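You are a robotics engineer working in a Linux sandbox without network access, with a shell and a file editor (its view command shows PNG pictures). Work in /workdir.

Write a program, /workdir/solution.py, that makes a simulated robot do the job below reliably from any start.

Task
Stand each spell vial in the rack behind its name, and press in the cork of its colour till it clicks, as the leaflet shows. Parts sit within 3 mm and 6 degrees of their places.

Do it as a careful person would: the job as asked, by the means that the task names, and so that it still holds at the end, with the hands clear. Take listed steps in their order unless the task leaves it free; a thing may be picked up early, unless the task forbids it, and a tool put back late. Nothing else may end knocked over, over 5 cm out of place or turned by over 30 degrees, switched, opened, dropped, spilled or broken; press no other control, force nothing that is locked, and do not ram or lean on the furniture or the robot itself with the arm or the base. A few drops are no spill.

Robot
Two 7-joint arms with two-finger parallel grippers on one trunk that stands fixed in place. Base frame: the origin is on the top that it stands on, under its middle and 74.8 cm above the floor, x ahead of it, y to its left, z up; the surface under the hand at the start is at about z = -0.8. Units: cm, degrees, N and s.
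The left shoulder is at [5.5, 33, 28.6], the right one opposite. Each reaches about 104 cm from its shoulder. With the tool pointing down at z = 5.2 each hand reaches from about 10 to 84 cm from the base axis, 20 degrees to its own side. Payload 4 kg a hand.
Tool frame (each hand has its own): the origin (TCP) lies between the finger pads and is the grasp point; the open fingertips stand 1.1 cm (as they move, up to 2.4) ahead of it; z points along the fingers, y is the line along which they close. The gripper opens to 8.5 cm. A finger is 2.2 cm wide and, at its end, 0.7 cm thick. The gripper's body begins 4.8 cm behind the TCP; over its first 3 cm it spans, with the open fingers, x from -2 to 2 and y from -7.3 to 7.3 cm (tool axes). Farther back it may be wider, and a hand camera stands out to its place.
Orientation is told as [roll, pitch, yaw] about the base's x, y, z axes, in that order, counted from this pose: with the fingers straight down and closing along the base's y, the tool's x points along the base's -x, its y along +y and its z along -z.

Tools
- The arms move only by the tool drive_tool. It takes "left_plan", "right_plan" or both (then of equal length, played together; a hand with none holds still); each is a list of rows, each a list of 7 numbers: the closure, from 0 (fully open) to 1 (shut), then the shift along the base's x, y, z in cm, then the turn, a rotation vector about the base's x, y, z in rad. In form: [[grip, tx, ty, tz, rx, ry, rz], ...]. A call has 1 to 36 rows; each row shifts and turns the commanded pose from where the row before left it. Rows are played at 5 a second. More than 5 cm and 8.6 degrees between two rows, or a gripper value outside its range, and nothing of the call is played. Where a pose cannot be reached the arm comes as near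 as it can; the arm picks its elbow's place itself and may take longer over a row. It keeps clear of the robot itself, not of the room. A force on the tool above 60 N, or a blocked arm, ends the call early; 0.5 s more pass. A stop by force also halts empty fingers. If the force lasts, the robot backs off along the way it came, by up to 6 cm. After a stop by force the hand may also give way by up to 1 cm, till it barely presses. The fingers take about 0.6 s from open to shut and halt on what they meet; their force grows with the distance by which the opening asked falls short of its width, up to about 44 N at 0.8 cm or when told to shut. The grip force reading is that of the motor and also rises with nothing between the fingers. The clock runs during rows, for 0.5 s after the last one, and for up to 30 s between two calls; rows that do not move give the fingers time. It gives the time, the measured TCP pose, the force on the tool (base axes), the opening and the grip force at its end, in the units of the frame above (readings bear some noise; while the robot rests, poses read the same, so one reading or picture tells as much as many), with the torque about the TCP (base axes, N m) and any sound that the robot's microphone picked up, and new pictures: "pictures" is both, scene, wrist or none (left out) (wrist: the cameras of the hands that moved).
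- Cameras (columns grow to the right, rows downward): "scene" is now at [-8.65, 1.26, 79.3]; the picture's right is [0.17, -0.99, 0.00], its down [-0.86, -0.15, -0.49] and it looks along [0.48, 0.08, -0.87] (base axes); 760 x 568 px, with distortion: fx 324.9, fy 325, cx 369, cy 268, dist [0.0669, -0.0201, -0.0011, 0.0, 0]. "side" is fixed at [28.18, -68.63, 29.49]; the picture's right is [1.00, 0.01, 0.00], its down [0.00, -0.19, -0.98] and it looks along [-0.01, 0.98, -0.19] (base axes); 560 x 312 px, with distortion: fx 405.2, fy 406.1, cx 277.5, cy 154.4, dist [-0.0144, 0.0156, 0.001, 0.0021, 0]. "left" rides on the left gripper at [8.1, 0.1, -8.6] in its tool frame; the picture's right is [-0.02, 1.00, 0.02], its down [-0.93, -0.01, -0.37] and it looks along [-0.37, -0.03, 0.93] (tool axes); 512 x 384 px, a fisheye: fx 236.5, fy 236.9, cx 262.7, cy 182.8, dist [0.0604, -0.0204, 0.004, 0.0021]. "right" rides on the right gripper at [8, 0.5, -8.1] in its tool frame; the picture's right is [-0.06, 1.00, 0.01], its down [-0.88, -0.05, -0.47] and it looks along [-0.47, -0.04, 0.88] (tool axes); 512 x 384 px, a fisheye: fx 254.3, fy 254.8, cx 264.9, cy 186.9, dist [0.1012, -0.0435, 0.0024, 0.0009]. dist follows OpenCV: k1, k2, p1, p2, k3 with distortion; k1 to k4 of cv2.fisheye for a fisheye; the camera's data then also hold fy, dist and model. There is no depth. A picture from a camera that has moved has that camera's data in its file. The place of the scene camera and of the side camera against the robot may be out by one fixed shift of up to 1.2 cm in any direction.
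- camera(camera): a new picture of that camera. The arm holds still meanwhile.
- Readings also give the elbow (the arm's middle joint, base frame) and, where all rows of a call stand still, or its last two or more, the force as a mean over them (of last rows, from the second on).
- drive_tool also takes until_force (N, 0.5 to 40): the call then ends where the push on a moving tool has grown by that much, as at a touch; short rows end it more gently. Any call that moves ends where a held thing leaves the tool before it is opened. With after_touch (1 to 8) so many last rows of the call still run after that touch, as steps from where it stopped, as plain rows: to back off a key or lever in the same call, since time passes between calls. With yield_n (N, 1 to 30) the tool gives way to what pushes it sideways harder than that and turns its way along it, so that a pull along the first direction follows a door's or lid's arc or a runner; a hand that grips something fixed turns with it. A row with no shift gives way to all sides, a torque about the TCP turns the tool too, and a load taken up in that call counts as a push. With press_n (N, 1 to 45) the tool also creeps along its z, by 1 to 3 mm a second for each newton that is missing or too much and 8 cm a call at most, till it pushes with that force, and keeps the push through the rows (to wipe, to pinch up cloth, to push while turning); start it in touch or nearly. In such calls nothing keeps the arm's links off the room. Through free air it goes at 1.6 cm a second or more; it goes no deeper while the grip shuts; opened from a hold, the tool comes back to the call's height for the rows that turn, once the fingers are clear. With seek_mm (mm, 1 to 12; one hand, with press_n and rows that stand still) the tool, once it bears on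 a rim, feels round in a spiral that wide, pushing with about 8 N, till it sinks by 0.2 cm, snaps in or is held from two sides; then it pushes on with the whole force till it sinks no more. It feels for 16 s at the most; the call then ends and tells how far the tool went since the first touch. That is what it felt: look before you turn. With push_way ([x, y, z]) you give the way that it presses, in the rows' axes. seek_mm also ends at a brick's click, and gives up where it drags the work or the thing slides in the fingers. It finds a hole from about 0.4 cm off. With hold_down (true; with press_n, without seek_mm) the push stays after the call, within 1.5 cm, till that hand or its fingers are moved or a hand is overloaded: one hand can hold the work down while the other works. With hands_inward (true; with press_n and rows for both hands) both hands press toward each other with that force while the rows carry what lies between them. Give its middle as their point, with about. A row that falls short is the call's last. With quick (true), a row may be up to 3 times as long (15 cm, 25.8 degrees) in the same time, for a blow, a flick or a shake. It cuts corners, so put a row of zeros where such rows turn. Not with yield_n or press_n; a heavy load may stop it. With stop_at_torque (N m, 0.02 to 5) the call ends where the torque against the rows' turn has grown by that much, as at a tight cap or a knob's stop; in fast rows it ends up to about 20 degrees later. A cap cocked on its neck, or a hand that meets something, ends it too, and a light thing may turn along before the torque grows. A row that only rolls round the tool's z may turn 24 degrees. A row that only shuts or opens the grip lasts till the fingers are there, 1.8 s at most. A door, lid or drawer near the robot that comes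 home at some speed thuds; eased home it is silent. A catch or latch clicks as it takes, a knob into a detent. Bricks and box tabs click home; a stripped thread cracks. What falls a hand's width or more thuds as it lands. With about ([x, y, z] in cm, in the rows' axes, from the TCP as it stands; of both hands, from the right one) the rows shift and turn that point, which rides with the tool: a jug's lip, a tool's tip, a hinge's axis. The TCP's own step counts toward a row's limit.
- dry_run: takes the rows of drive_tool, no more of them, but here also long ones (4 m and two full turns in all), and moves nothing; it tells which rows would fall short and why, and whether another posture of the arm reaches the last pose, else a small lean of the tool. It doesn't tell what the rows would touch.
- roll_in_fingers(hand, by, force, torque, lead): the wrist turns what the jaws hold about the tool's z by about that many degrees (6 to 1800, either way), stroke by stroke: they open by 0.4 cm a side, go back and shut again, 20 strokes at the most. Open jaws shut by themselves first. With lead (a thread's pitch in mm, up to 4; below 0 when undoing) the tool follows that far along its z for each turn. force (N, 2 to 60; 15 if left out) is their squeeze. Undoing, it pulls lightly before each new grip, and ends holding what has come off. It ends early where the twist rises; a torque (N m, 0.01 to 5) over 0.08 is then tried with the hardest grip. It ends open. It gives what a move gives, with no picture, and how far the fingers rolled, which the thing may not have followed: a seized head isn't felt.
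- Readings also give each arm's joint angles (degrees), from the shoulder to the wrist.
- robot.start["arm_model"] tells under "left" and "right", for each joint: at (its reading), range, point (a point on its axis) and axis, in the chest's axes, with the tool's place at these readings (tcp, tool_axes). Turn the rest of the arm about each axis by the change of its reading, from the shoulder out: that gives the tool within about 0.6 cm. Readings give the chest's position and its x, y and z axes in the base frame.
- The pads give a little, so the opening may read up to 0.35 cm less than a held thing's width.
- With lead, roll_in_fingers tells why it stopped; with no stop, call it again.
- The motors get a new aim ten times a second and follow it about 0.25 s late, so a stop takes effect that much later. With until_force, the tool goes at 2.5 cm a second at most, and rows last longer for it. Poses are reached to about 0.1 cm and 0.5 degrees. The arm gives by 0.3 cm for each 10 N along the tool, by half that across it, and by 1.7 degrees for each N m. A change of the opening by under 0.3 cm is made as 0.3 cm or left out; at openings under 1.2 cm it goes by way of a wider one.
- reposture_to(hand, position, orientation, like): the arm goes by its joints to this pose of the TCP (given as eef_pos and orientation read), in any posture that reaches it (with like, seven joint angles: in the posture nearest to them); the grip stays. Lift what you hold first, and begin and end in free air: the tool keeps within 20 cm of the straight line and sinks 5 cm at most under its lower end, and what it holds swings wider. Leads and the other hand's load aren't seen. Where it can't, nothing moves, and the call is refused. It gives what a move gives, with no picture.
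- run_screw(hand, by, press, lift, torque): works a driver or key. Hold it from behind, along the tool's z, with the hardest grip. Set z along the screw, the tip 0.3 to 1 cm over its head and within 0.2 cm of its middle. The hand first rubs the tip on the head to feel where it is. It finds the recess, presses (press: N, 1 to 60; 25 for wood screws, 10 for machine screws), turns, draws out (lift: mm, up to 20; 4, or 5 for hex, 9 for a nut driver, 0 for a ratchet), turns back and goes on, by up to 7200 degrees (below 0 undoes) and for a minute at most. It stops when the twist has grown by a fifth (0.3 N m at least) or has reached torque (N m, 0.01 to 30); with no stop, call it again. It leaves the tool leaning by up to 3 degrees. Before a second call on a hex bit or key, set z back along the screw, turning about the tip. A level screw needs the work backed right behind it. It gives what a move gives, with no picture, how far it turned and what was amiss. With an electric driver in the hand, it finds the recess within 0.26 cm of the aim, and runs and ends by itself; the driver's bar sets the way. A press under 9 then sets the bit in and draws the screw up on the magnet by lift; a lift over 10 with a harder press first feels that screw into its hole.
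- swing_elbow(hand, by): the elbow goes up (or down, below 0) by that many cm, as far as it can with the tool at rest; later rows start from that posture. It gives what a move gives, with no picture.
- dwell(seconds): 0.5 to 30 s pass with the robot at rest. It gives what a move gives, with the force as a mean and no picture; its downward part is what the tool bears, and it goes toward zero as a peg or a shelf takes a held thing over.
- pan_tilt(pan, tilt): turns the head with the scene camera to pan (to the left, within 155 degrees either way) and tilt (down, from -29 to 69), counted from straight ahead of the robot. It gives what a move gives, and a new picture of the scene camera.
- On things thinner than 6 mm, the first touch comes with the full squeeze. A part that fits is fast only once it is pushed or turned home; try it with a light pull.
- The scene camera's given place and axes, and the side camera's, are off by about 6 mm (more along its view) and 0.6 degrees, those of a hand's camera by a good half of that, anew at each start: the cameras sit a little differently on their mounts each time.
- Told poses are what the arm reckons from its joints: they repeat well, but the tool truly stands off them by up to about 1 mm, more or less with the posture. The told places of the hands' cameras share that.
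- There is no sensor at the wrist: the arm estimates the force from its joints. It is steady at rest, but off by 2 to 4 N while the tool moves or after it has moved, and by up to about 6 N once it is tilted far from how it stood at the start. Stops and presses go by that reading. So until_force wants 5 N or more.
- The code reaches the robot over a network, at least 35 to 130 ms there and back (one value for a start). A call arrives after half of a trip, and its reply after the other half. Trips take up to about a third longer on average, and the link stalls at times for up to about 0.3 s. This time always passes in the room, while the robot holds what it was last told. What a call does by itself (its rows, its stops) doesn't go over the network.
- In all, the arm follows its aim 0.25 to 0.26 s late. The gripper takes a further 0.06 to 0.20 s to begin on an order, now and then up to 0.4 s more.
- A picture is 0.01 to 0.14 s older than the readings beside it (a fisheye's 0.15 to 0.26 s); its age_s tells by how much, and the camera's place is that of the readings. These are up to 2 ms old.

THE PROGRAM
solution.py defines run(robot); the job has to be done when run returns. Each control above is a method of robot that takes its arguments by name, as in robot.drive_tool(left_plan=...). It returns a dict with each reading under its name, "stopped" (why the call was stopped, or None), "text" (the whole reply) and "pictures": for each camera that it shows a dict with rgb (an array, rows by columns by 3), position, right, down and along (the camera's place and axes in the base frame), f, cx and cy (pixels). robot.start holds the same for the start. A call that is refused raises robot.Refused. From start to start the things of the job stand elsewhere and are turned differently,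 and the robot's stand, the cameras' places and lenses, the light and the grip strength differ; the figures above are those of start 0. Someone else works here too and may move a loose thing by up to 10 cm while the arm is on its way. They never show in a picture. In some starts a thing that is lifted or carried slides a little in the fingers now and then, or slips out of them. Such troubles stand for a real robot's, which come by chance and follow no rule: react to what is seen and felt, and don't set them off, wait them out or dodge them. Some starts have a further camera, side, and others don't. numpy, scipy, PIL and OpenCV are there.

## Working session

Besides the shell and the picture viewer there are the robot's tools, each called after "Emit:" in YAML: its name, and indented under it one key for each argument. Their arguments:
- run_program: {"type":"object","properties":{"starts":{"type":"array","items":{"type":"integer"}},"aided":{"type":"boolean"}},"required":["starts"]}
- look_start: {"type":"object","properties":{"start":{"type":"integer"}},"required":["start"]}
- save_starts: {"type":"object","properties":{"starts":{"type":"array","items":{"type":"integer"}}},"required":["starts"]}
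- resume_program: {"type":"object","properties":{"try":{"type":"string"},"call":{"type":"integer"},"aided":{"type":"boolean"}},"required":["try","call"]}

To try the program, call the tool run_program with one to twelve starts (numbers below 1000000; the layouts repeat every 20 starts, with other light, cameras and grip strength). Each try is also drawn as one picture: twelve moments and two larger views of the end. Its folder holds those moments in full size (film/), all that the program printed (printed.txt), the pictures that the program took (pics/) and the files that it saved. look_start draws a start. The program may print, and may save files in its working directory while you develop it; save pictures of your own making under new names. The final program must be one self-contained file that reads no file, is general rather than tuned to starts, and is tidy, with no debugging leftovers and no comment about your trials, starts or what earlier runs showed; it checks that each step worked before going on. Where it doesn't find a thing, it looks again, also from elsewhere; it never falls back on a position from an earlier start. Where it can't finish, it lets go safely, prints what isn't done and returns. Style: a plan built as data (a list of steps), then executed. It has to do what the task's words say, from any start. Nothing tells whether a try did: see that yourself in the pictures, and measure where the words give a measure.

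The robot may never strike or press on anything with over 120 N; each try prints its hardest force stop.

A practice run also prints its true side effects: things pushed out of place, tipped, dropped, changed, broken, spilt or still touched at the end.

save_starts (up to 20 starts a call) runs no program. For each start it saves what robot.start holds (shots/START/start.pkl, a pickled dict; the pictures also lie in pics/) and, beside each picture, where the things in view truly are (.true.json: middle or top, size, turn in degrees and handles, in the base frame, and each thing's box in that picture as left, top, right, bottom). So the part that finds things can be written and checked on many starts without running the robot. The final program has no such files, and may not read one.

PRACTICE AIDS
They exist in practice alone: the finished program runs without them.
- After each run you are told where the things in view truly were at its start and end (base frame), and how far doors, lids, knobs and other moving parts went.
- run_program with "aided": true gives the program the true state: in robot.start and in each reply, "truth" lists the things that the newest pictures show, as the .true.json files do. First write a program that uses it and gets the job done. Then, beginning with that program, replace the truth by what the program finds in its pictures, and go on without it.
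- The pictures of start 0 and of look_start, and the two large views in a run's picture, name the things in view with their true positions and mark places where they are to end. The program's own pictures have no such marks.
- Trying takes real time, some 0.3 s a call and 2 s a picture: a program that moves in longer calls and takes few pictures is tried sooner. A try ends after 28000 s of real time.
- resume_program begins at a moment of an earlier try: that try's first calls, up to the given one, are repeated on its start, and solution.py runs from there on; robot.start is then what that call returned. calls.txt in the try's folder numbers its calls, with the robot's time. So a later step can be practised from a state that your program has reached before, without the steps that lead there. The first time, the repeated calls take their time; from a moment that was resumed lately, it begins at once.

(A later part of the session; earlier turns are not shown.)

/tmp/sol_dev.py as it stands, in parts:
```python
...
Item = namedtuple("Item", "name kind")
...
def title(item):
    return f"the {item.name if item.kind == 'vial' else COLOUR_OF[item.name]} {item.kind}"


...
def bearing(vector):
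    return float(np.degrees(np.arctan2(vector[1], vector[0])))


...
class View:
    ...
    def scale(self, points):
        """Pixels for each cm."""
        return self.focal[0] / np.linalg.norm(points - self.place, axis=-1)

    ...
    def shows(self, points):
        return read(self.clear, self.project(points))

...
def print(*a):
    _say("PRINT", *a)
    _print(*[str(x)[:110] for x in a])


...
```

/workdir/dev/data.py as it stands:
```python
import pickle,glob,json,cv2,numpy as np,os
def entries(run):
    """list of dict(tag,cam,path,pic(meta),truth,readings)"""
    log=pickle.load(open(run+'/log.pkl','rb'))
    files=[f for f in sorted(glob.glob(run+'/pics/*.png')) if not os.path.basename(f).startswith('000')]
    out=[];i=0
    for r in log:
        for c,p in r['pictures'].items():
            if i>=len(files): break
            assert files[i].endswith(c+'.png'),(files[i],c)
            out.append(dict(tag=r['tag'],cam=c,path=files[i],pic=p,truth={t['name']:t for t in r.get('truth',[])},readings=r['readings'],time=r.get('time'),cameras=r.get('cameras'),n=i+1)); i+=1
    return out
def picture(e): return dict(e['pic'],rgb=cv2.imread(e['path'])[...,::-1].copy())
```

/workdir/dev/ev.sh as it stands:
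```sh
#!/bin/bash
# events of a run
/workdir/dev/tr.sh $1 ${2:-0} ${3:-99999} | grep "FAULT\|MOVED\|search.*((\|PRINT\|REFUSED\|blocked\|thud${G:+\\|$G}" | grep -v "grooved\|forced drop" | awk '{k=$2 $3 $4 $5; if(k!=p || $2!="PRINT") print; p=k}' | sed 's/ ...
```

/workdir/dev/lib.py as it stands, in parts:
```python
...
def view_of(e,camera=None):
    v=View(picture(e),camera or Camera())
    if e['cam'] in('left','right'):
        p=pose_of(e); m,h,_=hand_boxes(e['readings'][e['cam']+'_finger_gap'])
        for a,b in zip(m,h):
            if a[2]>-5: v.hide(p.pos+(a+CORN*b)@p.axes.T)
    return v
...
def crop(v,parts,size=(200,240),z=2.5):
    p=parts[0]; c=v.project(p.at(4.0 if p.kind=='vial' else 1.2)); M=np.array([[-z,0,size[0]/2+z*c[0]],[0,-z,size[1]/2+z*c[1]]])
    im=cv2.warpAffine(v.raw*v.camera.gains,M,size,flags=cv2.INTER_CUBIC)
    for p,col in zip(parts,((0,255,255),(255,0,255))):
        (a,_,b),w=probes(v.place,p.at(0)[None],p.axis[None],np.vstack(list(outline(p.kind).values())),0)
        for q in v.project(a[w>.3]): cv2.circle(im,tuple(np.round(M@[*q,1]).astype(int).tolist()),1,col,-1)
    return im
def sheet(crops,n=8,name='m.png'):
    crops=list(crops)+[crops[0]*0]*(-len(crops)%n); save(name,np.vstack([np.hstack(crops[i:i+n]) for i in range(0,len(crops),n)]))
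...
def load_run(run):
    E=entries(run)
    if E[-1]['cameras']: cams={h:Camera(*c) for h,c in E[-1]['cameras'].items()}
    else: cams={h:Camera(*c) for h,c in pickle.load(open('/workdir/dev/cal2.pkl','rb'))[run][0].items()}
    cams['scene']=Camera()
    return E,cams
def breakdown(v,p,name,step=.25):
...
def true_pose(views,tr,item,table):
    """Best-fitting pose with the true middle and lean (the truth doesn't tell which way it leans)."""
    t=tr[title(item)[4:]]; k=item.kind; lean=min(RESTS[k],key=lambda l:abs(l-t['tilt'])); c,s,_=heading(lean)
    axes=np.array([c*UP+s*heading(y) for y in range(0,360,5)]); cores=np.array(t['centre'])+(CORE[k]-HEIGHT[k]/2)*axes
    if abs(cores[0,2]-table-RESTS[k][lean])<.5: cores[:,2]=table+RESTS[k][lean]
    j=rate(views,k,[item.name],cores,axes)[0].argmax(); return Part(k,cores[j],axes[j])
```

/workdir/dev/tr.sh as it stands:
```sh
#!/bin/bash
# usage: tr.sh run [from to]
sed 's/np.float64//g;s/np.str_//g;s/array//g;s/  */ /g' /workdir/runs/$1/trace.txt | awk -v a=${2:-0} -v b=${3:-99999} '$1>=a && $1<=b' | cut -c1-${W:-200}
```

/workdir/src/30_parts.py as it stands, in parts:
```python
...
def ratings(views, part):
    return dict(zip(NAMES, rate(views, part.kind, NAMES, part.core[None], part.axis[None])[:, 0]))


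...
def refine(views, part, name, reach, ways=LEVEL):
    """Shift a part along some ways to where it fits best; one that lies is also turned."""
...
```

Emit:
run_program:
  starts: [60,61,62,64,67,70,71,72,74,77,78,79]
  aided: true

```text
start 60: the program ran to its end; ended at 645 s after 317 calls; force stops 0; side effects: none; picture: runs/015_start60/film.png
truly, at the start (base frame, cm): salt vial middle [28.2, 35.5, 3.1], turned -138.0 degrees; ash vial middle [46.6, -9.9, 3.1], turned -94.0 degrees; sage vial middle [20.3, 30.4, 3.1], turned 67.0 degrees; rose vial middle [17.6, 1.4, 3.1], turned 91.0 degrees; lavender vial middle [48.6, 35.0, 3.1], turned -146.0 degrees; marigold vial middle [38.4, -16.5, 3.1], turned 162.0 degrees; black cork middle [18.8, 13.3, 0.6], turned -99.0 degrees; white cork middle [39.6, 28.3, 0.6], turned -112.0 degrees; green cork middle [26.7, -8.1, 0.6], turned -114.0 degrees; red cork middle [27.9, 4.6, 0.6], turned -86.0 degrees; purple cork middle [46.1, 13.9, 0.6], turned -90.0 degrees; yellow cork middle [44.5, 4.4, 0.6], turned 30.0 degrees; vial rack middle [36.7, 9.5, 1.2], turned -97.0 degrees; leaflet middle [63.5, 3.8, 12.6], turned -97.0 degrees
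truly, at the end (base frame, cm): salt vial middle [39.8, 21.7, 4.1], turned 176.0 degrees; ash vial middle [39.2, 16.8, 4.1], turned -153.0 degrees; sage vial middle [38.6, 11.8, 4.1], turned -132.0 degrees; rose vial middle [38.0, 6.9, 4.1], turned 28.0 degrees; lavender vial middle [37.3, 1.8, 4.1], turned -55.0 degrees; marigold vial middle [36.8, -3.1, 4.1], turned -143.0 degrees; black cork middle [39.8, 21.7, 8.0], turned -146.0 degrees; white cork middle [39.2, 16.8, 8.0], turned -136.0 degrees; green cork middle [38.6, 11.8, 8.0], turned -54.0 degrees; red cork middle [38.0, 6.9, 8.0], turned -32.0 degrees; purple cork middle [37.3, 1.8, 8.0], turned -58.0 degrees; yellow cork middle [36.8, -3.1, 8.0], turned 70.0 degrees
All vials stand corked in the rack.

start 61: the program ran to its end; ended at 551 s after 279 calls; force stops 0; side effects: none; picture: runs/015_start61/film.png
truly, at the start (base frame, cm): salt vial middle [30.3, 30.3, 3.6], turned -83.0 degrees; ash vial middle [39.5, -22.1, 3.6], turned -73.0 degrees; sage vial middle [34.5, 27.9, 3.6], turned 98.0 degrees; rose vial middle [23.6, -22.3, 3.6], turned -66.0 degrees; lavender vial middle [38.2, 34.3, 3.6], turned -100.0 degrees; marigold vial middle [50.3, -17.0, 3.6], turned -85.0 degrees; black cork middle [17.7, 4.4, 1.0], turned -105.0 degrees; white cork middle [20.9, 20.0, 1.0], turned -124.0 degrees; green cork middle [23.4, -0.1, 1.0], turned -93.0 degrees; red cork middle [22.1, 11.7, 1.0], turned -77.0 degrees; purple cork middle [47.0, 10.5, 1.0], turned -25.0 degrees; yellow cork middle [47.2, -9.1, 1.0], turned -101.0 degrees; leaflet middle [61.8, 6.6, 13.1], turned -93.0 degrees; vial rack middle [35.2, 7.4, 1.6], turned -93.0 degrees
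truly, at the end (base frame, cm): salt vial middle [37.5, 19.8, 4.6], turned -83.0 degrees; ash vial middle [37.2, 14.8, 4.6], turned -116.0 degrees; sage vial middle [36.9, 9.8, 4.6], turned 30.0 degrees; rose vial middle [36.7, 4.8, 4.6], turned -6.0 degrees; lavender vial middle [36.4, -0.2, 4.6], turned -80.0 degrees; marigold vial middle [36.1, -5.2, 4.6], turned -41.0 degrees; black cork middle [37.5, 19.8, 8.5], turned -137.0 degrees; white cork middle [37.2, 14.8, 8.5], turned 175.0 degrees; green cork middle [36.9, 9.8, 8.5], turned -154.0 degrees; red cork middle [36.7, 4.8, 8.5], turned -136.0 degrees; purple cork middle [36.4, -0.2, 8.5], turned -29.0 degrees; yellow cork middle [36.1, -5.2, 8.5], turned -152.0 degrees
All vials stand corked in the rack.

start 62: the program ran to its end; ended at 624 s after 316 calls; force stops 0; side effects: none; picture: runs/015_start62/film.png
truly, at the start (base frame, cm): salt vial middle [9.3, 20.2, 3.5], turned -99.0 degrees; ash vial middle [41.2, -22.0, 3.5], turned -67.0 degrees; sage vial middle [29.8, 30.6, 3.5], turned -135.0 degrees; rose vial middle [18.5, -25.9, 3.5], turned -56.0 degrees; lavender vial middle [20.1, 24.6, 3.5], turned 100.0 degrees; marigold vial middle [41.6, -16.2, 3.5], turned -75.0 degrees; black cork middle [14.2, -2.6, 0.9], turned 15.0 degrees; white cork middle [15.6, 16.4, 0.9], turned -81.0 degrees; green cork middle [27.7, -23.2, 0.9], turned -114.0 degrees; red cork middle [21.2, 0.5, 0.9], turned -101.0 degrees; purple cork middle [40.1, 5.2, 0.9], turned -84.0 degrees; yellow cork middle [37.9, -2.9, 0.9], turned -54.0 degrees; leaflet middle [54.0, 10.0, 13.0], turned -91.0 degrees; vial rack middle [30.0, 1.9, 1.5], turned -92.0 degrees; votive candle middle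 [41.7, -51.8, 1.5], turned -136.0 degrees; candle cup middle [25.0, -48.5, 0.9], turned -103.0 degrees
truly, at the end (base frame, cm): salt vial middle [32.1, 14.4, 4.5], turned -154.0 degrees; ash vial middle [31.9, 9.4, 4.5], turned -70.0 degrees; sage vial middle [31.7, 4.4, 4.5], turned 165.0 degrees; rose vial middle [31.5, -0.7, 4.5], turned 114.0 degrees; lavender vial middle [31.4, -5.6, 4.5], turned 7.0 degrees; marigold vial middle [31.2, -10.6, 4.5], turned -118.0 degrees; black cork middle [32.1, 14.4, 8.3], turned -36.0 degrees; white cork middle [31.9, 9.4, 8.3], turned -128.0 degrees; green cork middle [31.7, 4.4, 8.3], turned -66.0 degrees; red cork middle [31.5, -0.7, 8.3], turned -53.0 degrees; purple cork middle [31.4, -5.6, 8.3], turned -36.0 degrees; yellow cork middle [31.2, -10.6, 8.3], turned -7.0 degrees
fit: the fingers missed the purple cork
All vials stand corked in the rack.

start 64: the program ran to its end; ended at 670 s after 314 calls; force stops 0; side effects: none; picture: runs/015_start64/film.png
truly, at the start (base frame, cm): salt vial middle [6.4, 22.3, 3.5], turned -53.0 degrees; ash vial middle [27.9, -22.8, 3.5], turned -79.0 degrees; sage vial middle [14.0, 31.5, 3.5], turned 15.0 degrees; rose vial middle [18.7, -16.3, 3.5], turned -116.0 degrees; lavender vial middle [28.0, 26.7, 3.5], turned -134.0 degrees; marigold vial middle [37.9, -15.8, 3.5], turned -104.0 degrees; black cork middle [15.9, 7.8, 0.9], turned -93.0 degrees; white cork middle [20.4, 25.9, 0.9], turned -162.0 degrees; green cork middle [11.4, -4.3, 0.9], turned -58.0 degrees; red cork middle [13.5, 16.9, 0.9], turned -115.0 degrees; purple cork middle [36.7, 4.2, 0.9], turned -54.0 degrees; yellow cork middle [35.8, -4.0, 0.9], turned -51.0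 degrees; leaflet middle [53.1, 4.9, 13.0], turned -90.0 degrees; vial rack middle [26.9, 6.2, 1.5], turned -92.0 degrees
truly, at the end (base frame, cm): salt vial middle [29.0, 18.7, 4.5], turned -101.0 degrees; ash vial middle [28.8, 13.7, 4.5], turned -18.0 degrees; sage vial middle [28.6, 8.7, 4.5], turned 16.0 degrees; rose vial middle [28.4, 3.7, 4.5], turned -56.0 degrees; lavender vial middle [28.1, -1.3, 4.5], turned 158.0 degrees; marigold vial middle [28.0, -6.3, 4.5], turned -156.0 degrees; black cork middle [29.0, 18.7, 8.3], turned -142.0 degrees; white cork middle [28.8, 13.7, 8.3], turned -122.0 degrees; green cork middle [28.6, 8.7, 8.3], turned -125.0 degrees; red cork middle [28.4, 3.7, 8.3], turned -164.0 degrees; purple cork middle [28.1, -1.3, 8.3], turned -116.0 degrees; yellow cork middle [28.0, -6.3, 8.3], turned -128.0 degrees
All vials stand corked in the rack.

start 67: the program ran to its end; ended at 755 s after 389 calls; force stops 0; side effects: none; picture: runs/015_start67/film.png
truly, at the start (base frame, cm): salt vial middle [15.7, 22.8, 3.1], turned -81.0 degrees; ash vial middle [45.6, -19.4, 3.1], turned -88.0 degrees; sage vial middle [45.7, 44.3, 3.1], turned -135.0 degrees; rose vial middle [37.3, -11.1, 3.1], turned -67.0 degrees; lavender vial middle [30.5, 34.8, 3.1], turned -111.0 degrees; marigold vial middle [48.2, -7.2, 3.1], turned -115.0 degrees; black cork middle [29.8, 11.0, 0.5], turned -91.0 degrees; white cork middle [21.4, 24.3, 0.5], turned -132.0 degrees; green cork middle [27.8, -8.3, 0.5], turned -59.0 degrees; red cork middle [22.7, 17.9, 0.5], turned -86.0 degrees; purple cork middle [50.0, 27.4, 0.5], turned -77.0 degrees; yellow cork middle [44.8, 7.8, 0.5], turned -123.0 degrees; vial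 rack middle [36.9, 11.7, 1.1], turned -91.0 degrees; leaflet middle [63.3, 11.7, 12.6], turned -91.0 degrees; candle cup middle [33.6, -35.5, 0.5], turned -52.0 degrees
truly, at the end (base frame, cm): salt vial middle [38.7, 24.2, 4.1], turned 109.0 degrees; ash vial middle [38.7, 19.1, 4.1], turned -132.0 degrees; sage vial middle [38.5, 14.2, 4.1], turned -159.0 degrees; rose vial middle [38.4, 9.2, 4.1], turned -8.0 degrees; lavender vial middle [38.3, 4.1, 4.1], turned -155.0 degrees; marigold vial middle [38.2, -0.9, 4.1], turned -55.0 degrees; black cork middle [38.7, 24.2, 7.9], turned -35.0 degrees; white cork middle [38.7, 19.1, 7.9], turned 175.0 degrees; green cork middle [38.5, 14.2, 7.9], turned -106.0 degrees; red cork middle [38.4, 9.2, 7.9], turned -134.0 degrees; purple cork middle [38.3, 4.1, 7.9], turned -2.0 degrees; yellow cork middle [38.2, -0.9, 7.9], turned -83.0 degrees
fit: the white cork is not where it was
All vials stand corked in the rack.

start 70: the program ran to its end; ended at 610 s after 291 calls; force stops 0; side effects: none; picture: runs/015_start70/film.png
truly, at the start (base frame, cm): salt vial middle [22.4, 33.9, 2.8], turned -174.0 degrees; ash vial middle [40.5, -9.2, 2.8], turned -102.0 degrees; sage vial middle [30.5, 33.9, 2.8], turned -86.0 degrees; rose vial middle [34.9, -14.3, 2.8], turned -94.0 degrees; lavender vial middle [40.0, 36.9, 2.8], turned -36.0 degrees; marigold vial middle [32.6, -8.9, 2.8], turned -5.0 degrees; black cork middle [26.0, 12.4, 0.3], turned -75.0 degrees; white cork middle [17.3, 17.5, 0.3], turned -92.0 degrees; green cork middle [29.9, -0.8, 0.3], turned -98.0 degrees; red cork middle [27.3, 27.7, 0.3], turned -53.0 degrees; purple cork middle [44.7, 18.9, 0.3], turned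 -94.0 degrees; yellow cork middle [44.5, 13.6, 0.3], turned -91.0 degrees; vial rack middle [36.0, 15.4, 0.9], turned -84.0 degrees; leaflet middle [62.5, 8.0, 12.4], turned -81.0 degrees
truly, at the end (base frame, cm): salt vial middle [36.4, 28.0, 3.8], turned 74.0 degrees; ash vial middle [36.9, 23.0, 3.8], turned -161.0 degrees; sage vial middle [37.4, 18.1, 3.8], turned -66.0 degrees; rose vial middle [37.8, 13.1, 3.8], turned -130.0 degrees; lavender vial middle [38.3, 8.1, 3.8], turned -6.0 degrees; marigold vial middle [38.9, 3.1, 3.8], turned 45.0 degrees; black cork middle [36.4, 28.0, 7.7], turned -34.0 degrees; white cork middle [36.9, 23.0, 7.7], turned -148.0 degrees; green cork middle [37.4, 18.1, 7.7], turned -152.0 degrees; red cork middle [37.8, 13.1, 7.7], turned -107.0 degrees; purple cork middle [38.3, 8.1, 7.7], turned -80.0 degrees; yellow cork middle [38.9, 3.1, 7.7], turned -51.0 degrees
All vials stand corked in the rack.

start 71: the program ran to its end; ended at 707 s after 372 calls; force stops 0; side effects: none; picture: runs/015_start71/film.png
truly, at the start (base frame, cm): salt vial middle [26.1, 41.9, 3.5], turned 177.0 degrees; ash vial middle [40.7, -1.4, 3.5], turned -83.0 degrees; sage vial middle [32.0, 41.3, 3.5], turned 144.0 degrees; rose vial middle [14.7, 0.5, 3.5], turned -118.0 degrees; lavender vial middle [44.3, 41.7, 3.5], turned 117.0 degrees; marigold vial middle [47.6, -3.4, 3.5], turned -102.0 degrees; black cork middle [17.1, 18.6, 0.9], turned -55.0 degrees; white cork middle [21.9, 20.1, 0.9], turned -113.0 degrees; green cork middle [19.8, 11.5, 0.9], turned -130.0 degrees; red cork middle [25.6, 26.2, 0.9], turned -128.0 degrees; purple cork middle [41.1, 35.8, 0.9], turned 1.0 degrees; yellow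 cork middle [43.3, 4.4, 0.9], turned -101.0 degrees; vial rack middle [33.9, 16.6, 1.5], turned -95.0 degrees; leaflet middle [61.6, 23.5, 13.0], turned -92.0 degrees; candle cup middle [33.1, -32.6, 0.9], turned -86.0 degrees
truly, at the end (base frame, cm): salt vial middle [36.7, 28.9, 4.5], turned -123.0 degrees; ash vial middle [36.2, 24.0, 4.5], turned -15.0 degrees; sage vial middle [35.8, 19.0, 4.5], turned 105.0 degrees; rose vial middle [35.4, 14.0, 4.5], turned -49.0 degrees; lavender vial middle [34.9, 9.0, 4.5], turned -160.0 degrees; marigold vial middle [34.4, 4.0, 4.5], turned -43.0 degrees; black cork middle [36.7, 28.9, 8.4], turned -94.0 degrees; white cork middle [36.2, 24.0, 8.4], turned -164.0 degrees; green cork middle [35.8, 19.0, 8.4], turned 178.0 degrees; red cork middle [35.4, 14.0, 8.4], turned 180.0 degrees; purple cork middle [34.9, 9.0, 8.4], turned 127.0 degrees; yellow cork middle [34.4, 4.0, 8.4], turned -53.0 degrees
All vials stand corked in the rack.

start 72: the program ran to its end; ended at 644 s after 323 calls; force stops 0; side effects: none; picture: runs/015_start72/film.png
truly, at the start (base frame, cm): salt vial middle [9.3, 13.9, 3.4], turned 155.0 degrees; ash vial middle [28.3, -16.0, 3.4], turned -91.0 degrees; sage vial middle [24.5, 41.0, 3.4], turned 166.0 degrees; rose vial middle [34.9, -11.6, 3.4], turned -80.0 degrees; lavender vial middle [16.2, 31.9, 3.4], turned -88.0 degrees; marigold vial middle [44.0, -15.4, 3.4], turned -108.0 degrees; black cork middle [16.5, 7.6, 0.9], turned -59.0 degrees; white cork middle [11.7, 25.3, 0.9], turned -87.0 degrees; green cork middle [9.7, 2.4, 0.9], turned -51.0 degrees; red cork middle [10.9, 8.5, 0.9], turned -68.0 degrees; purple cork middle [36.2, 10.4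, 0.9], turned -113.0 degrees; yellow cork middle [42.6, 2.5, 0.9], turned -81.0 degrees; leaflet middle [54.2, 10.2, 12.9], turned -76.0 degrees; vial rack middle [28.3, 8.8, 1.5], turned -77.0 degrees
truly, at the end (base frame, cm): salt vial middle [26.9, 21.4, 4.4], turned 151.0 degrees; ash vial middle [28.1, 16.5, 4.4], turned -112.0 degrees; sage vial middle [29.3, 11.7, 4.4], turned -170.0 degrees; rose vial middle [30.4, 6.8, 4.4], turned -129.0 degrees; lavender vial middle [31.6, 2.0, 4.4], turned -160.0 degrees; marigold vial middle [32.7, -2.9, 4.4], turned -140.0 degrees; black cork middle [26.9, 21.4, 8.3], turned -42.0 degrees; white cork middle [28.1, 16.5, 8.3], turned 22.0 degrees; green cork middle [29.3, 11.7, 8.3], turned -111.0 degrees; red cork middle [30.4, 6.8, 8.3], turned -111.0 degrees; purple cork middle [31.6, 2.0, 8.3], turned -158.0 degrees; yellow cork middle [32.7, -2.9, 8.3], turned -137.0 degrees
fit: no arm has a clear way there
All vials stand corked in the rack.

start 74: the program ran to its end; ended at 604 s after 306 calls; force stops 0; side effects: none; picture: runs/015_start74/film.png
truly, at the start (base frame, cm): salt vial middle [18.9, 32.6, 3.4], turned -118.0 degrees; ash vial middle [31.6, -14.2, 3.4], turned -18.0 degrees; sage vial middle [30.7, 33.8, 3.4], turned -81.0 degrees; rose vial middle [17.8, -13.9, 3.4], turned -132.0 degrees; lavender vial middle [42.5, 32.8, 3.4], turned -90.0 degrees; marigold vial middle [43.9, -14.7, 3.4], turned -117.0 degrees; black cork middle [20.9, 13.6, 0.9], turned -102.0 degrees; white cork middle [27.2, 26.1, 0.9], turned 114.0 degrees; green cork middle [20.4, -3.4, 0.9], turned 65.0 degrees; red cork middle [27.8, 7.3, 0.9], turned 4.0 degrees; purple cork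 middle [48.2, 20.1, 0.9], turned -130.0 degrees; yellow cork middle [46.8, 3.7, 0.9], turned -67.0 degrees; vial rack middle [35.0, 9.5, 1.5], turned -92.0 degrees; leaflet middle [61.6, 13.6, 13.0], turned -91.0 degrees
truly, at the end (base frame, cm): salt vial middle [37.0, 22.0, 4.4], turned 107.0 degrees; ash vial middle [36.8, 17.0, 4.4], turned -77.0 degrees; sage vial middle [36.6, 12.0, 4.4], turned -73.0 degrees; rose vial middle [36.5, 7.0, 4.4], turned -72.0 degrees; lavender vial middle [36.3, 2.0, 4.4], turned 9.0 degrees; marigold vial middle [36.2, -3.0, 4.4], turned -58.0 degrees; black cork middle [37.0, 22.0, 8.3], turned -149.0 degrees; white cork middle [36.8, 17.0, 8.3], turned 50.0 degrees; green cork middle [36.6, 12.0, 8.3], turned 14.0 degrees; red cork middle [36.5, 7.0, 8.3], turned -56.0 degrees; purple cork middle [36.3, 2.0, 8.3], turned -148.0 degrees; yellow cork middle [36.2, -3.0, 8.3], turned -78.0 degrees
All vials stand corked in the rack.

start 77: the program ran to its end; ended at 571 s after 286 calls; force stops 0; side effects: none; picture: runs/015_start77/film.png
truly, at the start (base frame, cm): salt vial middle [19.2, 27.4, 2.9], turned -97.0 degrees; ash vial middle [38.8, -26.2, 2.9], turned -110.0 degrees; sage vial middle [28.7, 24.9, 2.9], turned 128.0 degrees; rose vial middle [25.6, -23.7, 2.9], turned -52.0 degrees; lavender vial middle [48.6, 25.5, 2.9], turned -88.0 degrees; marigold vial middle [34.5, -16.7, 2.9], turned -150.0 degrees; black cork middle [20.6, -1.7, 0.4], turned -111.0 degrees; white cork middle [19.3, 8.7, 0.4], turned -106.0 degrees; green cork middle [24.9, -4.3, 0.4], turned -43.0 degrees; red cork middle [28.0, 16.5, 0.4], turned 125.0 degrees; purple cork middle [45.8, 15.2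, 0.4], turned -102.0 degrees; yellow cork middle [46.2, 3.0, 0.4], turned -114.0 degrees; leaflet middle [60.0, -2.1, 12.4], turned -99.0 degrees; vial rack middle [36.2, 4.1, 1.0], turned -94.0 degrees
truly, at the end (base frame, cm): salt vial middle [38.7, 16.4, 3.9], turned 143.0 degrees; ash vial middle [38.3, 11.5, 3.9], turned -145.0 degrees; sage vial middle [38.0, 6.5, 3.9], turned 69.0 degrees; rose vial middle [37.7, 1.5, 3.9], turned 9.0 degrees; lavender vial middle [37.3, -3.5, 3.9], turned -52.0 degrees; marigold vial middle [36.9, -8.4, 3.9], turned -90.0 degrees; black cork middle [38.7, 16.4, 7.8], turned -75.0 degrees; white cork middle [38.3, 11.5, 7.8], turned -165.0 degrees; green cork middle [38.0, 6.5, 7.8], turned -105.0 degrees; red cork middle [37.7, 1.5, 7.8], turned 66.0 degrees; purple cork middle [37.3, -3.5, 7.8], turned -146.0 degrees; yellow cork middle [36.9, -8.4, 7.8], turned -176.0 degrees
All vials stand corked in the rack.

start 78: the program ran to its end; ended at 604 s after 297 calls; force stops 0; side effects: none; picture: runs/015_start78/film.png
truly, at the start (base frame, cm): salt vial middle [21.2, 20.0, 3.1], turned -123.0 degrees; ash vial middle [42.2, -31.1, 3.1], turned -132.0 degrees; sage vial middle [31.8, 34.4, 3.1], turned -86.0 degrees; rose vial middle [11.9, -10.8, 3.1], turned -107.0 degrees; lavender vial middle [47.9, 16.9, 3.1], turned -128.0 degrees; marigold vial middle [45.6, -23.4, 3.1], turned -61.0 degrees; black cork middle [26.7, 4.4, 0.6], turned -101.0 degrees; white cork middle [15.6, 9.0, 0.6], turned -123.0 degrees; green cork middle [22.2, -10.4, 0.6], turned -95.0 degrees; red cork middle [21.7, 6.4, 0.6], turned 132.0 degrees; purple cork middle [48.4, 10.6, 0.6], turned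 -103.0 degrees; yellow cork middle [40.8, -13.2, 0.6], turned 143.0 degrees; vial rack middle [36.1, 1.7, 1.2], turned -104.0 degrees; leaflet middle [62.0, 2.5, 12.6], turned -100.0 degrees
truly, at the end (base frame, cm): salt vial middle [40.8, 13.4, 4.1], turned -118.0 degrees; ash vial middle [39.5, 8.6, 4.1], turned -171.0 degrees; sage vial middle [38.3, 3.8, 4.1], turned -82.0 degrees; rose vial middle [37.1, -1.1, 4.1], turned -42.0 degrees; lavender vial middle [35.8, -5.9, 4.1], turned -95.0 degrees; marigold vial middle [34.6, -10.8, 4.1], turned 4.0 degrees; black cork middle [40.8, 13.4, 8.0], turned -49.0 degrees; white cork middle [39.5, 8.6, 8.0], turned -166.0 degrees; green cork middle [38.3, 3.8, 8.0], turned -42.0 degrees; red cork middle [37.1, -1.1, 8.0], turned 63.0 degrees; purple cork middle [35.8, -5.9, 8.0], turned -97.0 degrees; yellow cork middle [34.6, -10.8, 8.0], turned 92.0 degrees
fit: the red cork is not where it was
All vials stand corked in the rack.

start 79: the program ran to its end; ended at 596 s after 301 calls; force stops 0; side effects: none; picture: runs/015_start79/film.png
truly, at the start (base frame, cm): salt vial middle [9.7, 19.2, 3.1], turned -128.0 degrees; ash vial middle [38.0, -20.6, 3.1], turned -77.0 degrees; sage vial middle [23.1, 28.4, 3.1], turned -135.0 degrees; rose vial middle [21.7, -14.2, 3.1], turned -32.0 degrees; lavender vial middle [32.5, 35.5, 3.1], turned -88.0 degrees; marigold vial middle [46.7, -9.4, 3.1], turned 142.0 degrees; black cork middle [28.7, -3.3, 0.5], turned -47.0 degrees; white cork middle [18.9, 19.5, 0.5], turned -79.0 degrees; green cork middle [15.4, 0.0, 0.5], turned -99.0 degrees; red cork middle [24.6, 9.6, 0.5], turned -95.0 degrees; purple cork middle [47.3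, 17.1, 0.5], turned 123.0 degrees; yellow cork middle [49.1, 6.8, 0.5], turned 64.0 degrees; leaflet middle [62.7, 2.0, 12.6], turned -83.0 degrees; vial rack middle [36.8, 6.9, 1.1], turned -81.0 degrees; candle cup middle [44.7, -41.3, 0.5], turned -83.0 degrees; votive candle middle [55.7, -39.7, 1.1], turned -40.0 degrees
truly, at the end (base frame, cm): salt vial middle [36.5, 19.4, 4.1], turned 179.0 degrees; ash vial middle [37.3, 14.5, 4.1], turned -109.0 degrees; sage vial middle [38.0, 9.6, 4.1], turned 147.0 degrees; rose vial middle [38.8, 4.6, 4.1], turned 32.0 degrees; lavender vial middle [39.6, -0.3, 4.1], turned 48.0 degrees; marigold vial middle [40.4, -5.3, 4.1], turned -155.0 degrees; black cork middle [36.5, 19.4, 8.0], turned 5.0 degrees; white cork middle [37.3, 14.5, 8.0], turned -133.0 degrees; green cork middle [38.0, 9.6, 8.0], turned -101.0 degrees; red cork middle [38.8, 4.6, 8.0], turned -150.0 degrees; purple cork middle [39.6, -0.3, 8.0], turned 74.0 degrees; yellow cork middle [40.4, -5.3, 8.0], turned 20.0 degrees
All vials stand corked in the rack.
```

```bash
cd /workdir && for s in 60 61 62 64 67 70 71 72 74 77 78 79; do echo "== $s"; dev/ev.sh 015_start$s; dev/tr.sh 015_start$s | grep -A1 learn | tail -1; done; dev/tr.sh 015_start71 | grep -c picked
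```

```text
== 60
 645.2 PRINT All vials stand corked in the rack.
 95.7 102/0.2 112/0.0 94/0.1 96/0.1 100/0.2 106/0.0 110/0.1 103/0.2 104/0.1 94/0.1 107/0.1 104/0.1
== 61
 550.6 PRINT All vials stand corked in the rack.
 79.7 108/0.1 116/0.1 94/0.1 91/0.1 85/0.1 97/0.1 107/0.1 108/0.1 90/0.1 90/0.0 107/0.1 97/0.1
== 62
 516.9 MOVED purple cork [40.1, 5.2, 0.9] -> [37.3, 11.3, 0.9] tilt 0 f.pick
 518.3 PRINT fit: the fingers missed the purple cork
 528.8 search lavender cork 4.5s [37.2, 11.4, 1.5], 0, 0, 0.75, err [-0.05 0.08 0.01] tilt 0
 624.2 PRINT All vials stand corked in the rack.
 82.0 89/0.1 96/0.1 92/0.1 76/0.1 89/0.2 99/0.1 103/0.1 115/0.1 99/0.1 91/0.0 103/0.0 91/0.1
== 64
 272.2 search sage vial 1.7s [7.9, 9.6, 4.9], 0, 0, 1.01, err [-0.04 -0.02 -0.04] tilt 0
 669.9 PRINT All vials stand corked in the rack.
 95.0 103/0.1 114/0.1 91/0.1 95/0.1 100/0.0 104/0.1 103/0.0 117/0.1 95/0.1 86/0.1 102/0.1 100/0.1
== 67
 430.3 MOVED white cork [21.4, 24.3, 0.5] -> [15.0, 26.7, 0.5] tilt 0 f.pick
 430.3 PRINT fit: the white cork is not where it was
 477.3 search ash cork 4.6s [15. , 26.7, 1.1], 0, 0, 1.11, err [-0.02 0.05 0.02] tilt 0
 755.3 PRINT All vials stand corked in the rack.
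 94.7 88/0.1 97/0.2 75/0.2 87/0.1 85/0.1 95/0.2 88/0.1 114/0.1 92/0.0 98/0.0 106/0.0 106/0.1
== 70
 609.7 PRINT All vials stand corked in the rack.
 93.3 84/0.1 104/0.0 89/0.1 68/0.1 94/0.1 97/0.1 98/0.1 105/0.2 83/0.0 74/0.1 98/0.1 100/0.0
== 71
 706.6 PRINT All vials stand corked in the rack.
 94.7 85/0.1 105/0.1 85/0.1 86/0.1 96/0.1 99/0.1 105/0.1 115/0.1 94/0.1 84/0.0 103/0.1 106/0.1
== 72
 366.9 PRINT fit: no arm has a clear way there
 422.0 search ash cork 4.1s [18.6, 0.8, 1.4], 0, 0, 1.05, err [ 0.02 -0.01 -0.08] tilt 0
 644.3 PRINT All vials stand corked in the rack.
 90.0 89/0.0 98/0.0 89/0.1 77/0.1 93/0.1 93/0.0 104/0.1 117/0.1 94/0.1 103/0.1 109/0.1 109/0.1
== 74
 604.0 PRINT All vials stand corked in the rack.
 92.4 87/0.1 99/0.0 88/0.1 79/0.0 93/0.0 64/0.0 97/0.0 112/0.1 90/0.1 84/0.0 104/0.1 105/0.1
== 77
 571.2 PRINT All vials stand corked in the rack.
 82.2 85/0.1 80/0.1 84/0.2 82/0.1 92/0.1 93/0.1 102/0.0 115/0.1 94/0.0 102/0.1 103/0.0 90/0.0
== 78
 455.8 MOVED red cork [21.7, 6.4, 0.6] -> [16.3, 10.1, 0.6] tilt 0 f.pick
 455.8 PRINT fit: the red cork is not where it was
 466.5 search rose cork 5.0s [16.3, 10.1, 1.2], 0, 0, 0.88, err [-0.01 -0.01 0.02] tilt 0
 603.7 PRINT All vials stand corked in the rack.
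 81.8 91/0.1 84/0.2 83/0.1 84/0.1 95/0.0 90/0.2 107/0.1 105/0.1 88/0.1 90/0.0 106/0.1 89/0.1
== 79
 596.0 PRINT All vials stand corked in the rack.
 92.8 102/0.1 109/0.0 89/0.0 98/0.1 94/0.1 101/0.1 102/0.1 113/0.1 90/0.0 59/0.0 97/0.1 97/0.1
12
```

View /workdir/runs/015_start72/film.png

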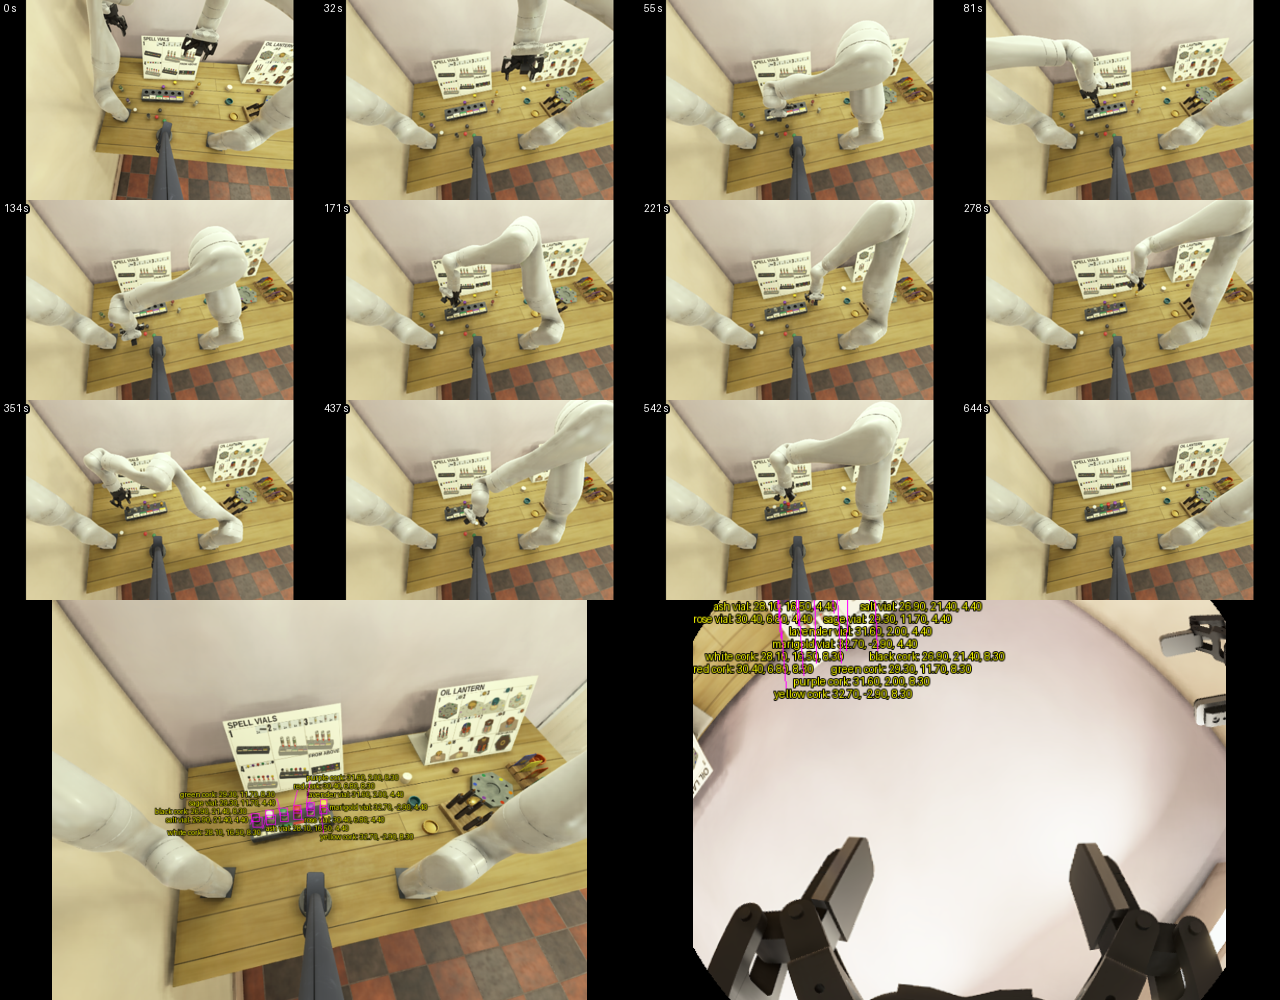

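```bash
cd /workdir && W=170 dev/tr.sh 015_start62 500 545; echo; W=230 dev/tr.sh 015_start72 352 385 | head -24; cd dev; cat > d9.py <<'EOF'
from lib import *
crops=[]
for a in sys.argv[1:]:
    run,name,kind,ns=a.split(':'); ns=eval(ns); E,cams=load_run('../runs/'+run); it=Item(name,kind)
    es=[e for e in E if e['n'] in ns and title(it)[4:] in e['truth'] and e['cam']!='scene']; V=[view_of(e,cams[e['cam']]) for e in es]
    table=[e for e in E if 'vial rack' in e['truth']][0]['truth']['vial rack']['foot_top_z'][0]
    T=refine(V,true_pose(V,es[0]['truth'],it,table),name,.1); print(a,T.core.round(1),T.lean,round(bearing(T.axis)),'%.2f'%ratings(V,T)[name],[int(100*ratings([v],T)[name]) for v in V])
    for e,v in sorted(zip(es,V),key=lambda ev:-ev[1].scale(T.core)*ev[1].shows(T.core))[:3]: print('  ',e['n'],'%.2f'%ratings([v],T)[name],breakdown(v,T,name)); crops.append(crop(v,[T],(200,200),3.5 if kind=='cork' else 2))
sheet(crops,6)
EOF
python d9.py '015_start79:rose:cork:range(12)' '015_start70:rose:cork:range(12)' '015_start70:rose:vial:range(12)' '015_start74:marigold:vial:range(12)' '013_start33:rose:cork:range(142,146)' '015_start62:rose:vial:range(12)'
```

```text
 504.6 drive_tool press ['heard: snap']
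 510.7 confirm 66 lavender cork 1.02 err [ 0.03 -0. 0.01] tilt 0
 516.9 MOVED purple cork [40.1, 5.2, 0.9] -> [37.3, 11.3, 0.9] tilt 0 yaw -85.0 fit.f.pick
 516.9 confirm 67 lavender cork 0.00 err [ 2.83 -6.11 0.01] tilt 0
 518.3 PRINT fit: the fingers missed the purple cork
 528.8 search lavender cork 4.5s (([37.2, 11.4, 1.5]), 0, 0, (0.75), 'err [-0.05 0.08 0.01] tilt 0')
 537.5 confirm 71 lavender cork 1.03 err [-0.03 0.04 0.01] tilt 0
 543.5 confirm 72 lavender cork 0.79 err [-0.02 0.08 0.01] tilt 0

 356.9 confirm 48 ash cork 1.13 err [ 0.08 0.07 -0.08] tilt 0
 364.4 confirm 49 ash cork 0.93 err [ 0.03 0.06 -0.08] tilt 0
 366.9 picked ash cork right [11.9 24.9 5.8] 120 -25 gap 2.55 q [ 84. 44. 15. 99. -60. 33. -85.]
 366.9 PRINT fit: no arm has a clear way there
015_start79:rose:cork:range(12) [24.6  9.6  1. ] 0 0 0.59 [62, 67, 54, 59, 48, 52, 57, 44, 57, 44]
   6 0.49 cap top w14 c0.91 l0.41 [176  45  28]/[73 55 48] | cap w7 c0.95 l0.34 [149  31  14]/[23 15 13]
   11 0.44 cap top w14 c0.88 l0.38 [209  62  35]/[155  99  80] | cap w10 c0.93 l0.26 [177  47  20]/[126  94  81]
   4 0.55 cap top w14 c0.89 l0.39 [185  41  23]/[145  95  78] | cap w10 c0.92 l0.42 [151  36  19]/[111  79  68]
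015_start70:rose:cork:range(12) [27.4 27.7  0.8] 0 0 0.74 [77, 68, 0, 80, 87, 45, 43, 55, 61, 53]
   6 0.88 cap top w14 c0.79 l0.89 [216  81  72]/[138  92  66] | cap w10 c0.76 l0.80 [164  56  47]/[98 75 52]
   11 0.54 cap top w13 c0.85 l0.49 [193  63  37]/[137  89  52] | cap w11 c0.79 l0.45 [126  40  18]/[86 63 34]
   9 0.55 cap top w14 c0.83 l0.53 [180  59  34]/[128  81  47] | cap w11 c0.84 l0.44 [118  37  17]/[92 67 39]
015_start70:rose:vial:range(12) [ 35.  -14.5   4.3] 0 0 0.68 [79, 0, 0, 0, 21, 45, 55, 0, 0, 0]
   2 0.79 ring w9 c0.81 l0.83 [148 118  96]/[207 187 148] | powder top w8 c0.68 l0.79 [208 115 123]/[159 118 100] | powder w2 c0.58 l0.21 [169 139 105]/[188 159 118] | band w9 c0.89 l0.50 [136  63  49]/[188 137 115] | paper w8 c0.61 l0.70 [185 145 110]/[183 154 119]
   6 0.21 ring w4 c0.88 l0.85 [134 100  82]/[201 186 148] | powder top w1 c0.65 l0.44 [186 121 125]/[141  97  85] | powder w6 c0.52 l0.00 [203 170  74]/[188 161  90] | band w6 c0.73 l0.34 [151  78  70]/[188 149 131] | paper w8 c0.56 l0.43 [205 172 108]/[196 167  97]
   8 0.55 ring w9 c0.81 l0.52 [143 106  77]/[188 169 127] | powder top w8 c0.66 l0.84 [187 100  98]/[142  96  71] | powder w3 c0.46 l0.19 [141 116  85]/[171 147 105] | band w10 c0.83 l0.27 [128  61  35]/[166 119  91] | paper w9 c0.58 l0.63 [158 123  83]/[166 142 105]
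015_start74:marigold:vial:range(12) [ 43.9 -14.7   4.9] 0 0 0.65 [65, 0, 0, 75, 57, 42, 46, 0, 0, 48]
   11 0.48 ring w9 c0.17 l0.88 [138 123  90]/[141 132 101] | powder top w3 c0.65 l0.37 [182 160 107]/[143 127  78] | powder w5 c0.15 l0.22 [138 114  84]/[132 119  84] | band w10 c0.73 l0.67 [160 141  53]/[157 141  95] | paper w9 c0.36 l0.77 [158 143 102]/[142 125  88]
   5 0.76 ring w9 c0.65 l0.91 [148 123  85]/[182 167 123] | powder top w8 c0.73 l0.69 [225 180 113]/[159 130  81] | powder w2 c0.21 l0.20 [160 130  96]/[158 136 100] | band w10 c0.74 l0.62 [169 131  52]/[170 142  93] | paper w9 c0.38 l0.69 [173 144  94]/[167 142 102]
   6 0.58 ring w9 c0.32 l0.65 [170 146 101]/[175 161 120] | powder top w2 c0.75 l0.52 [230 196 131]/[167 139  82] | powder w6 c0.25 l0.15 [163 130  97]/[167 147 105] | band w10 c0.83 l0.83 [179 140  41]/[190 163 108] | paper w9 c0.33 l0.78 [188 164 116]/[178 153 110]
013_start33:rose:cork:range(142,146) [28.4 15.7  1.6] 0 0 0.62 [57, 55, 59, 57]
   145 0.58 cap top w14 c0.79 l0.58 [210  98  76]/[167 126  78] | cap w11 c0.82 l0.47 [151  57  33]/[136 113  65]
   142 0.57 cap top w14 c0.80 l0.55 [233 105  80]/[186 138  85] | cap w11 c0.86 l0.41 [166  61  34]/[156 130  77]
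   143 0.56 cap top w13 c0.88 l0.54 [218  80  53]/[198 146  90] | cap w11 c0.88 l0.34 [155  53  24]/[146 117  65]
015_start62:rose:vial:range(12) [ 18.5 -26.    4.9] 0 0 0.80 [61, 58, 0, 0, 0, 69, 73, 0, 0, 0]
   2 0.62 ring w9 c0.87 l0.53 [150 108  81]/[222 191 147] | powder top w8 c0.70 l0.86 [193  98  91]/[152 103  76] | powder w1 c0.40 l0.11 [166 138  94]/[196 162 118] | band w8 c0.75 l0.30 [146  73  47]/[180 133 100] | paper w6 c0.67 l0.61 [180 141  99]/[184 150 111]
   8 0.74 ring w9 c0.87 l0.72 [146 108  83]/[217 189 150] | powder top w8 c0.66 l0.84 [192 104 103]/[154 106  84] | powder w2 c0.45 l0.21 [158 127  92]/[198 166 126] | band w10 c0.85 l0.49 [136  59  41]/[184 135 109] | paper w8 c0.68 l0.70 [183 145 107]/[185 152 118]
   3 0.58 ring w8 c0.78 l0.75 [152 116  89]/[204 178 137] | powder top w7 c0.68 l0.83 [174  94  87]/[146 101  77] | powder w3 c0.64 l0.34 [129  98  68]/[186 155 113] | band w6 c0.84 l0.40 [124  55  36]/[174 127 100] | paper w7 c0.64 l0.74 [172 144 101]/[161 131  97]
```

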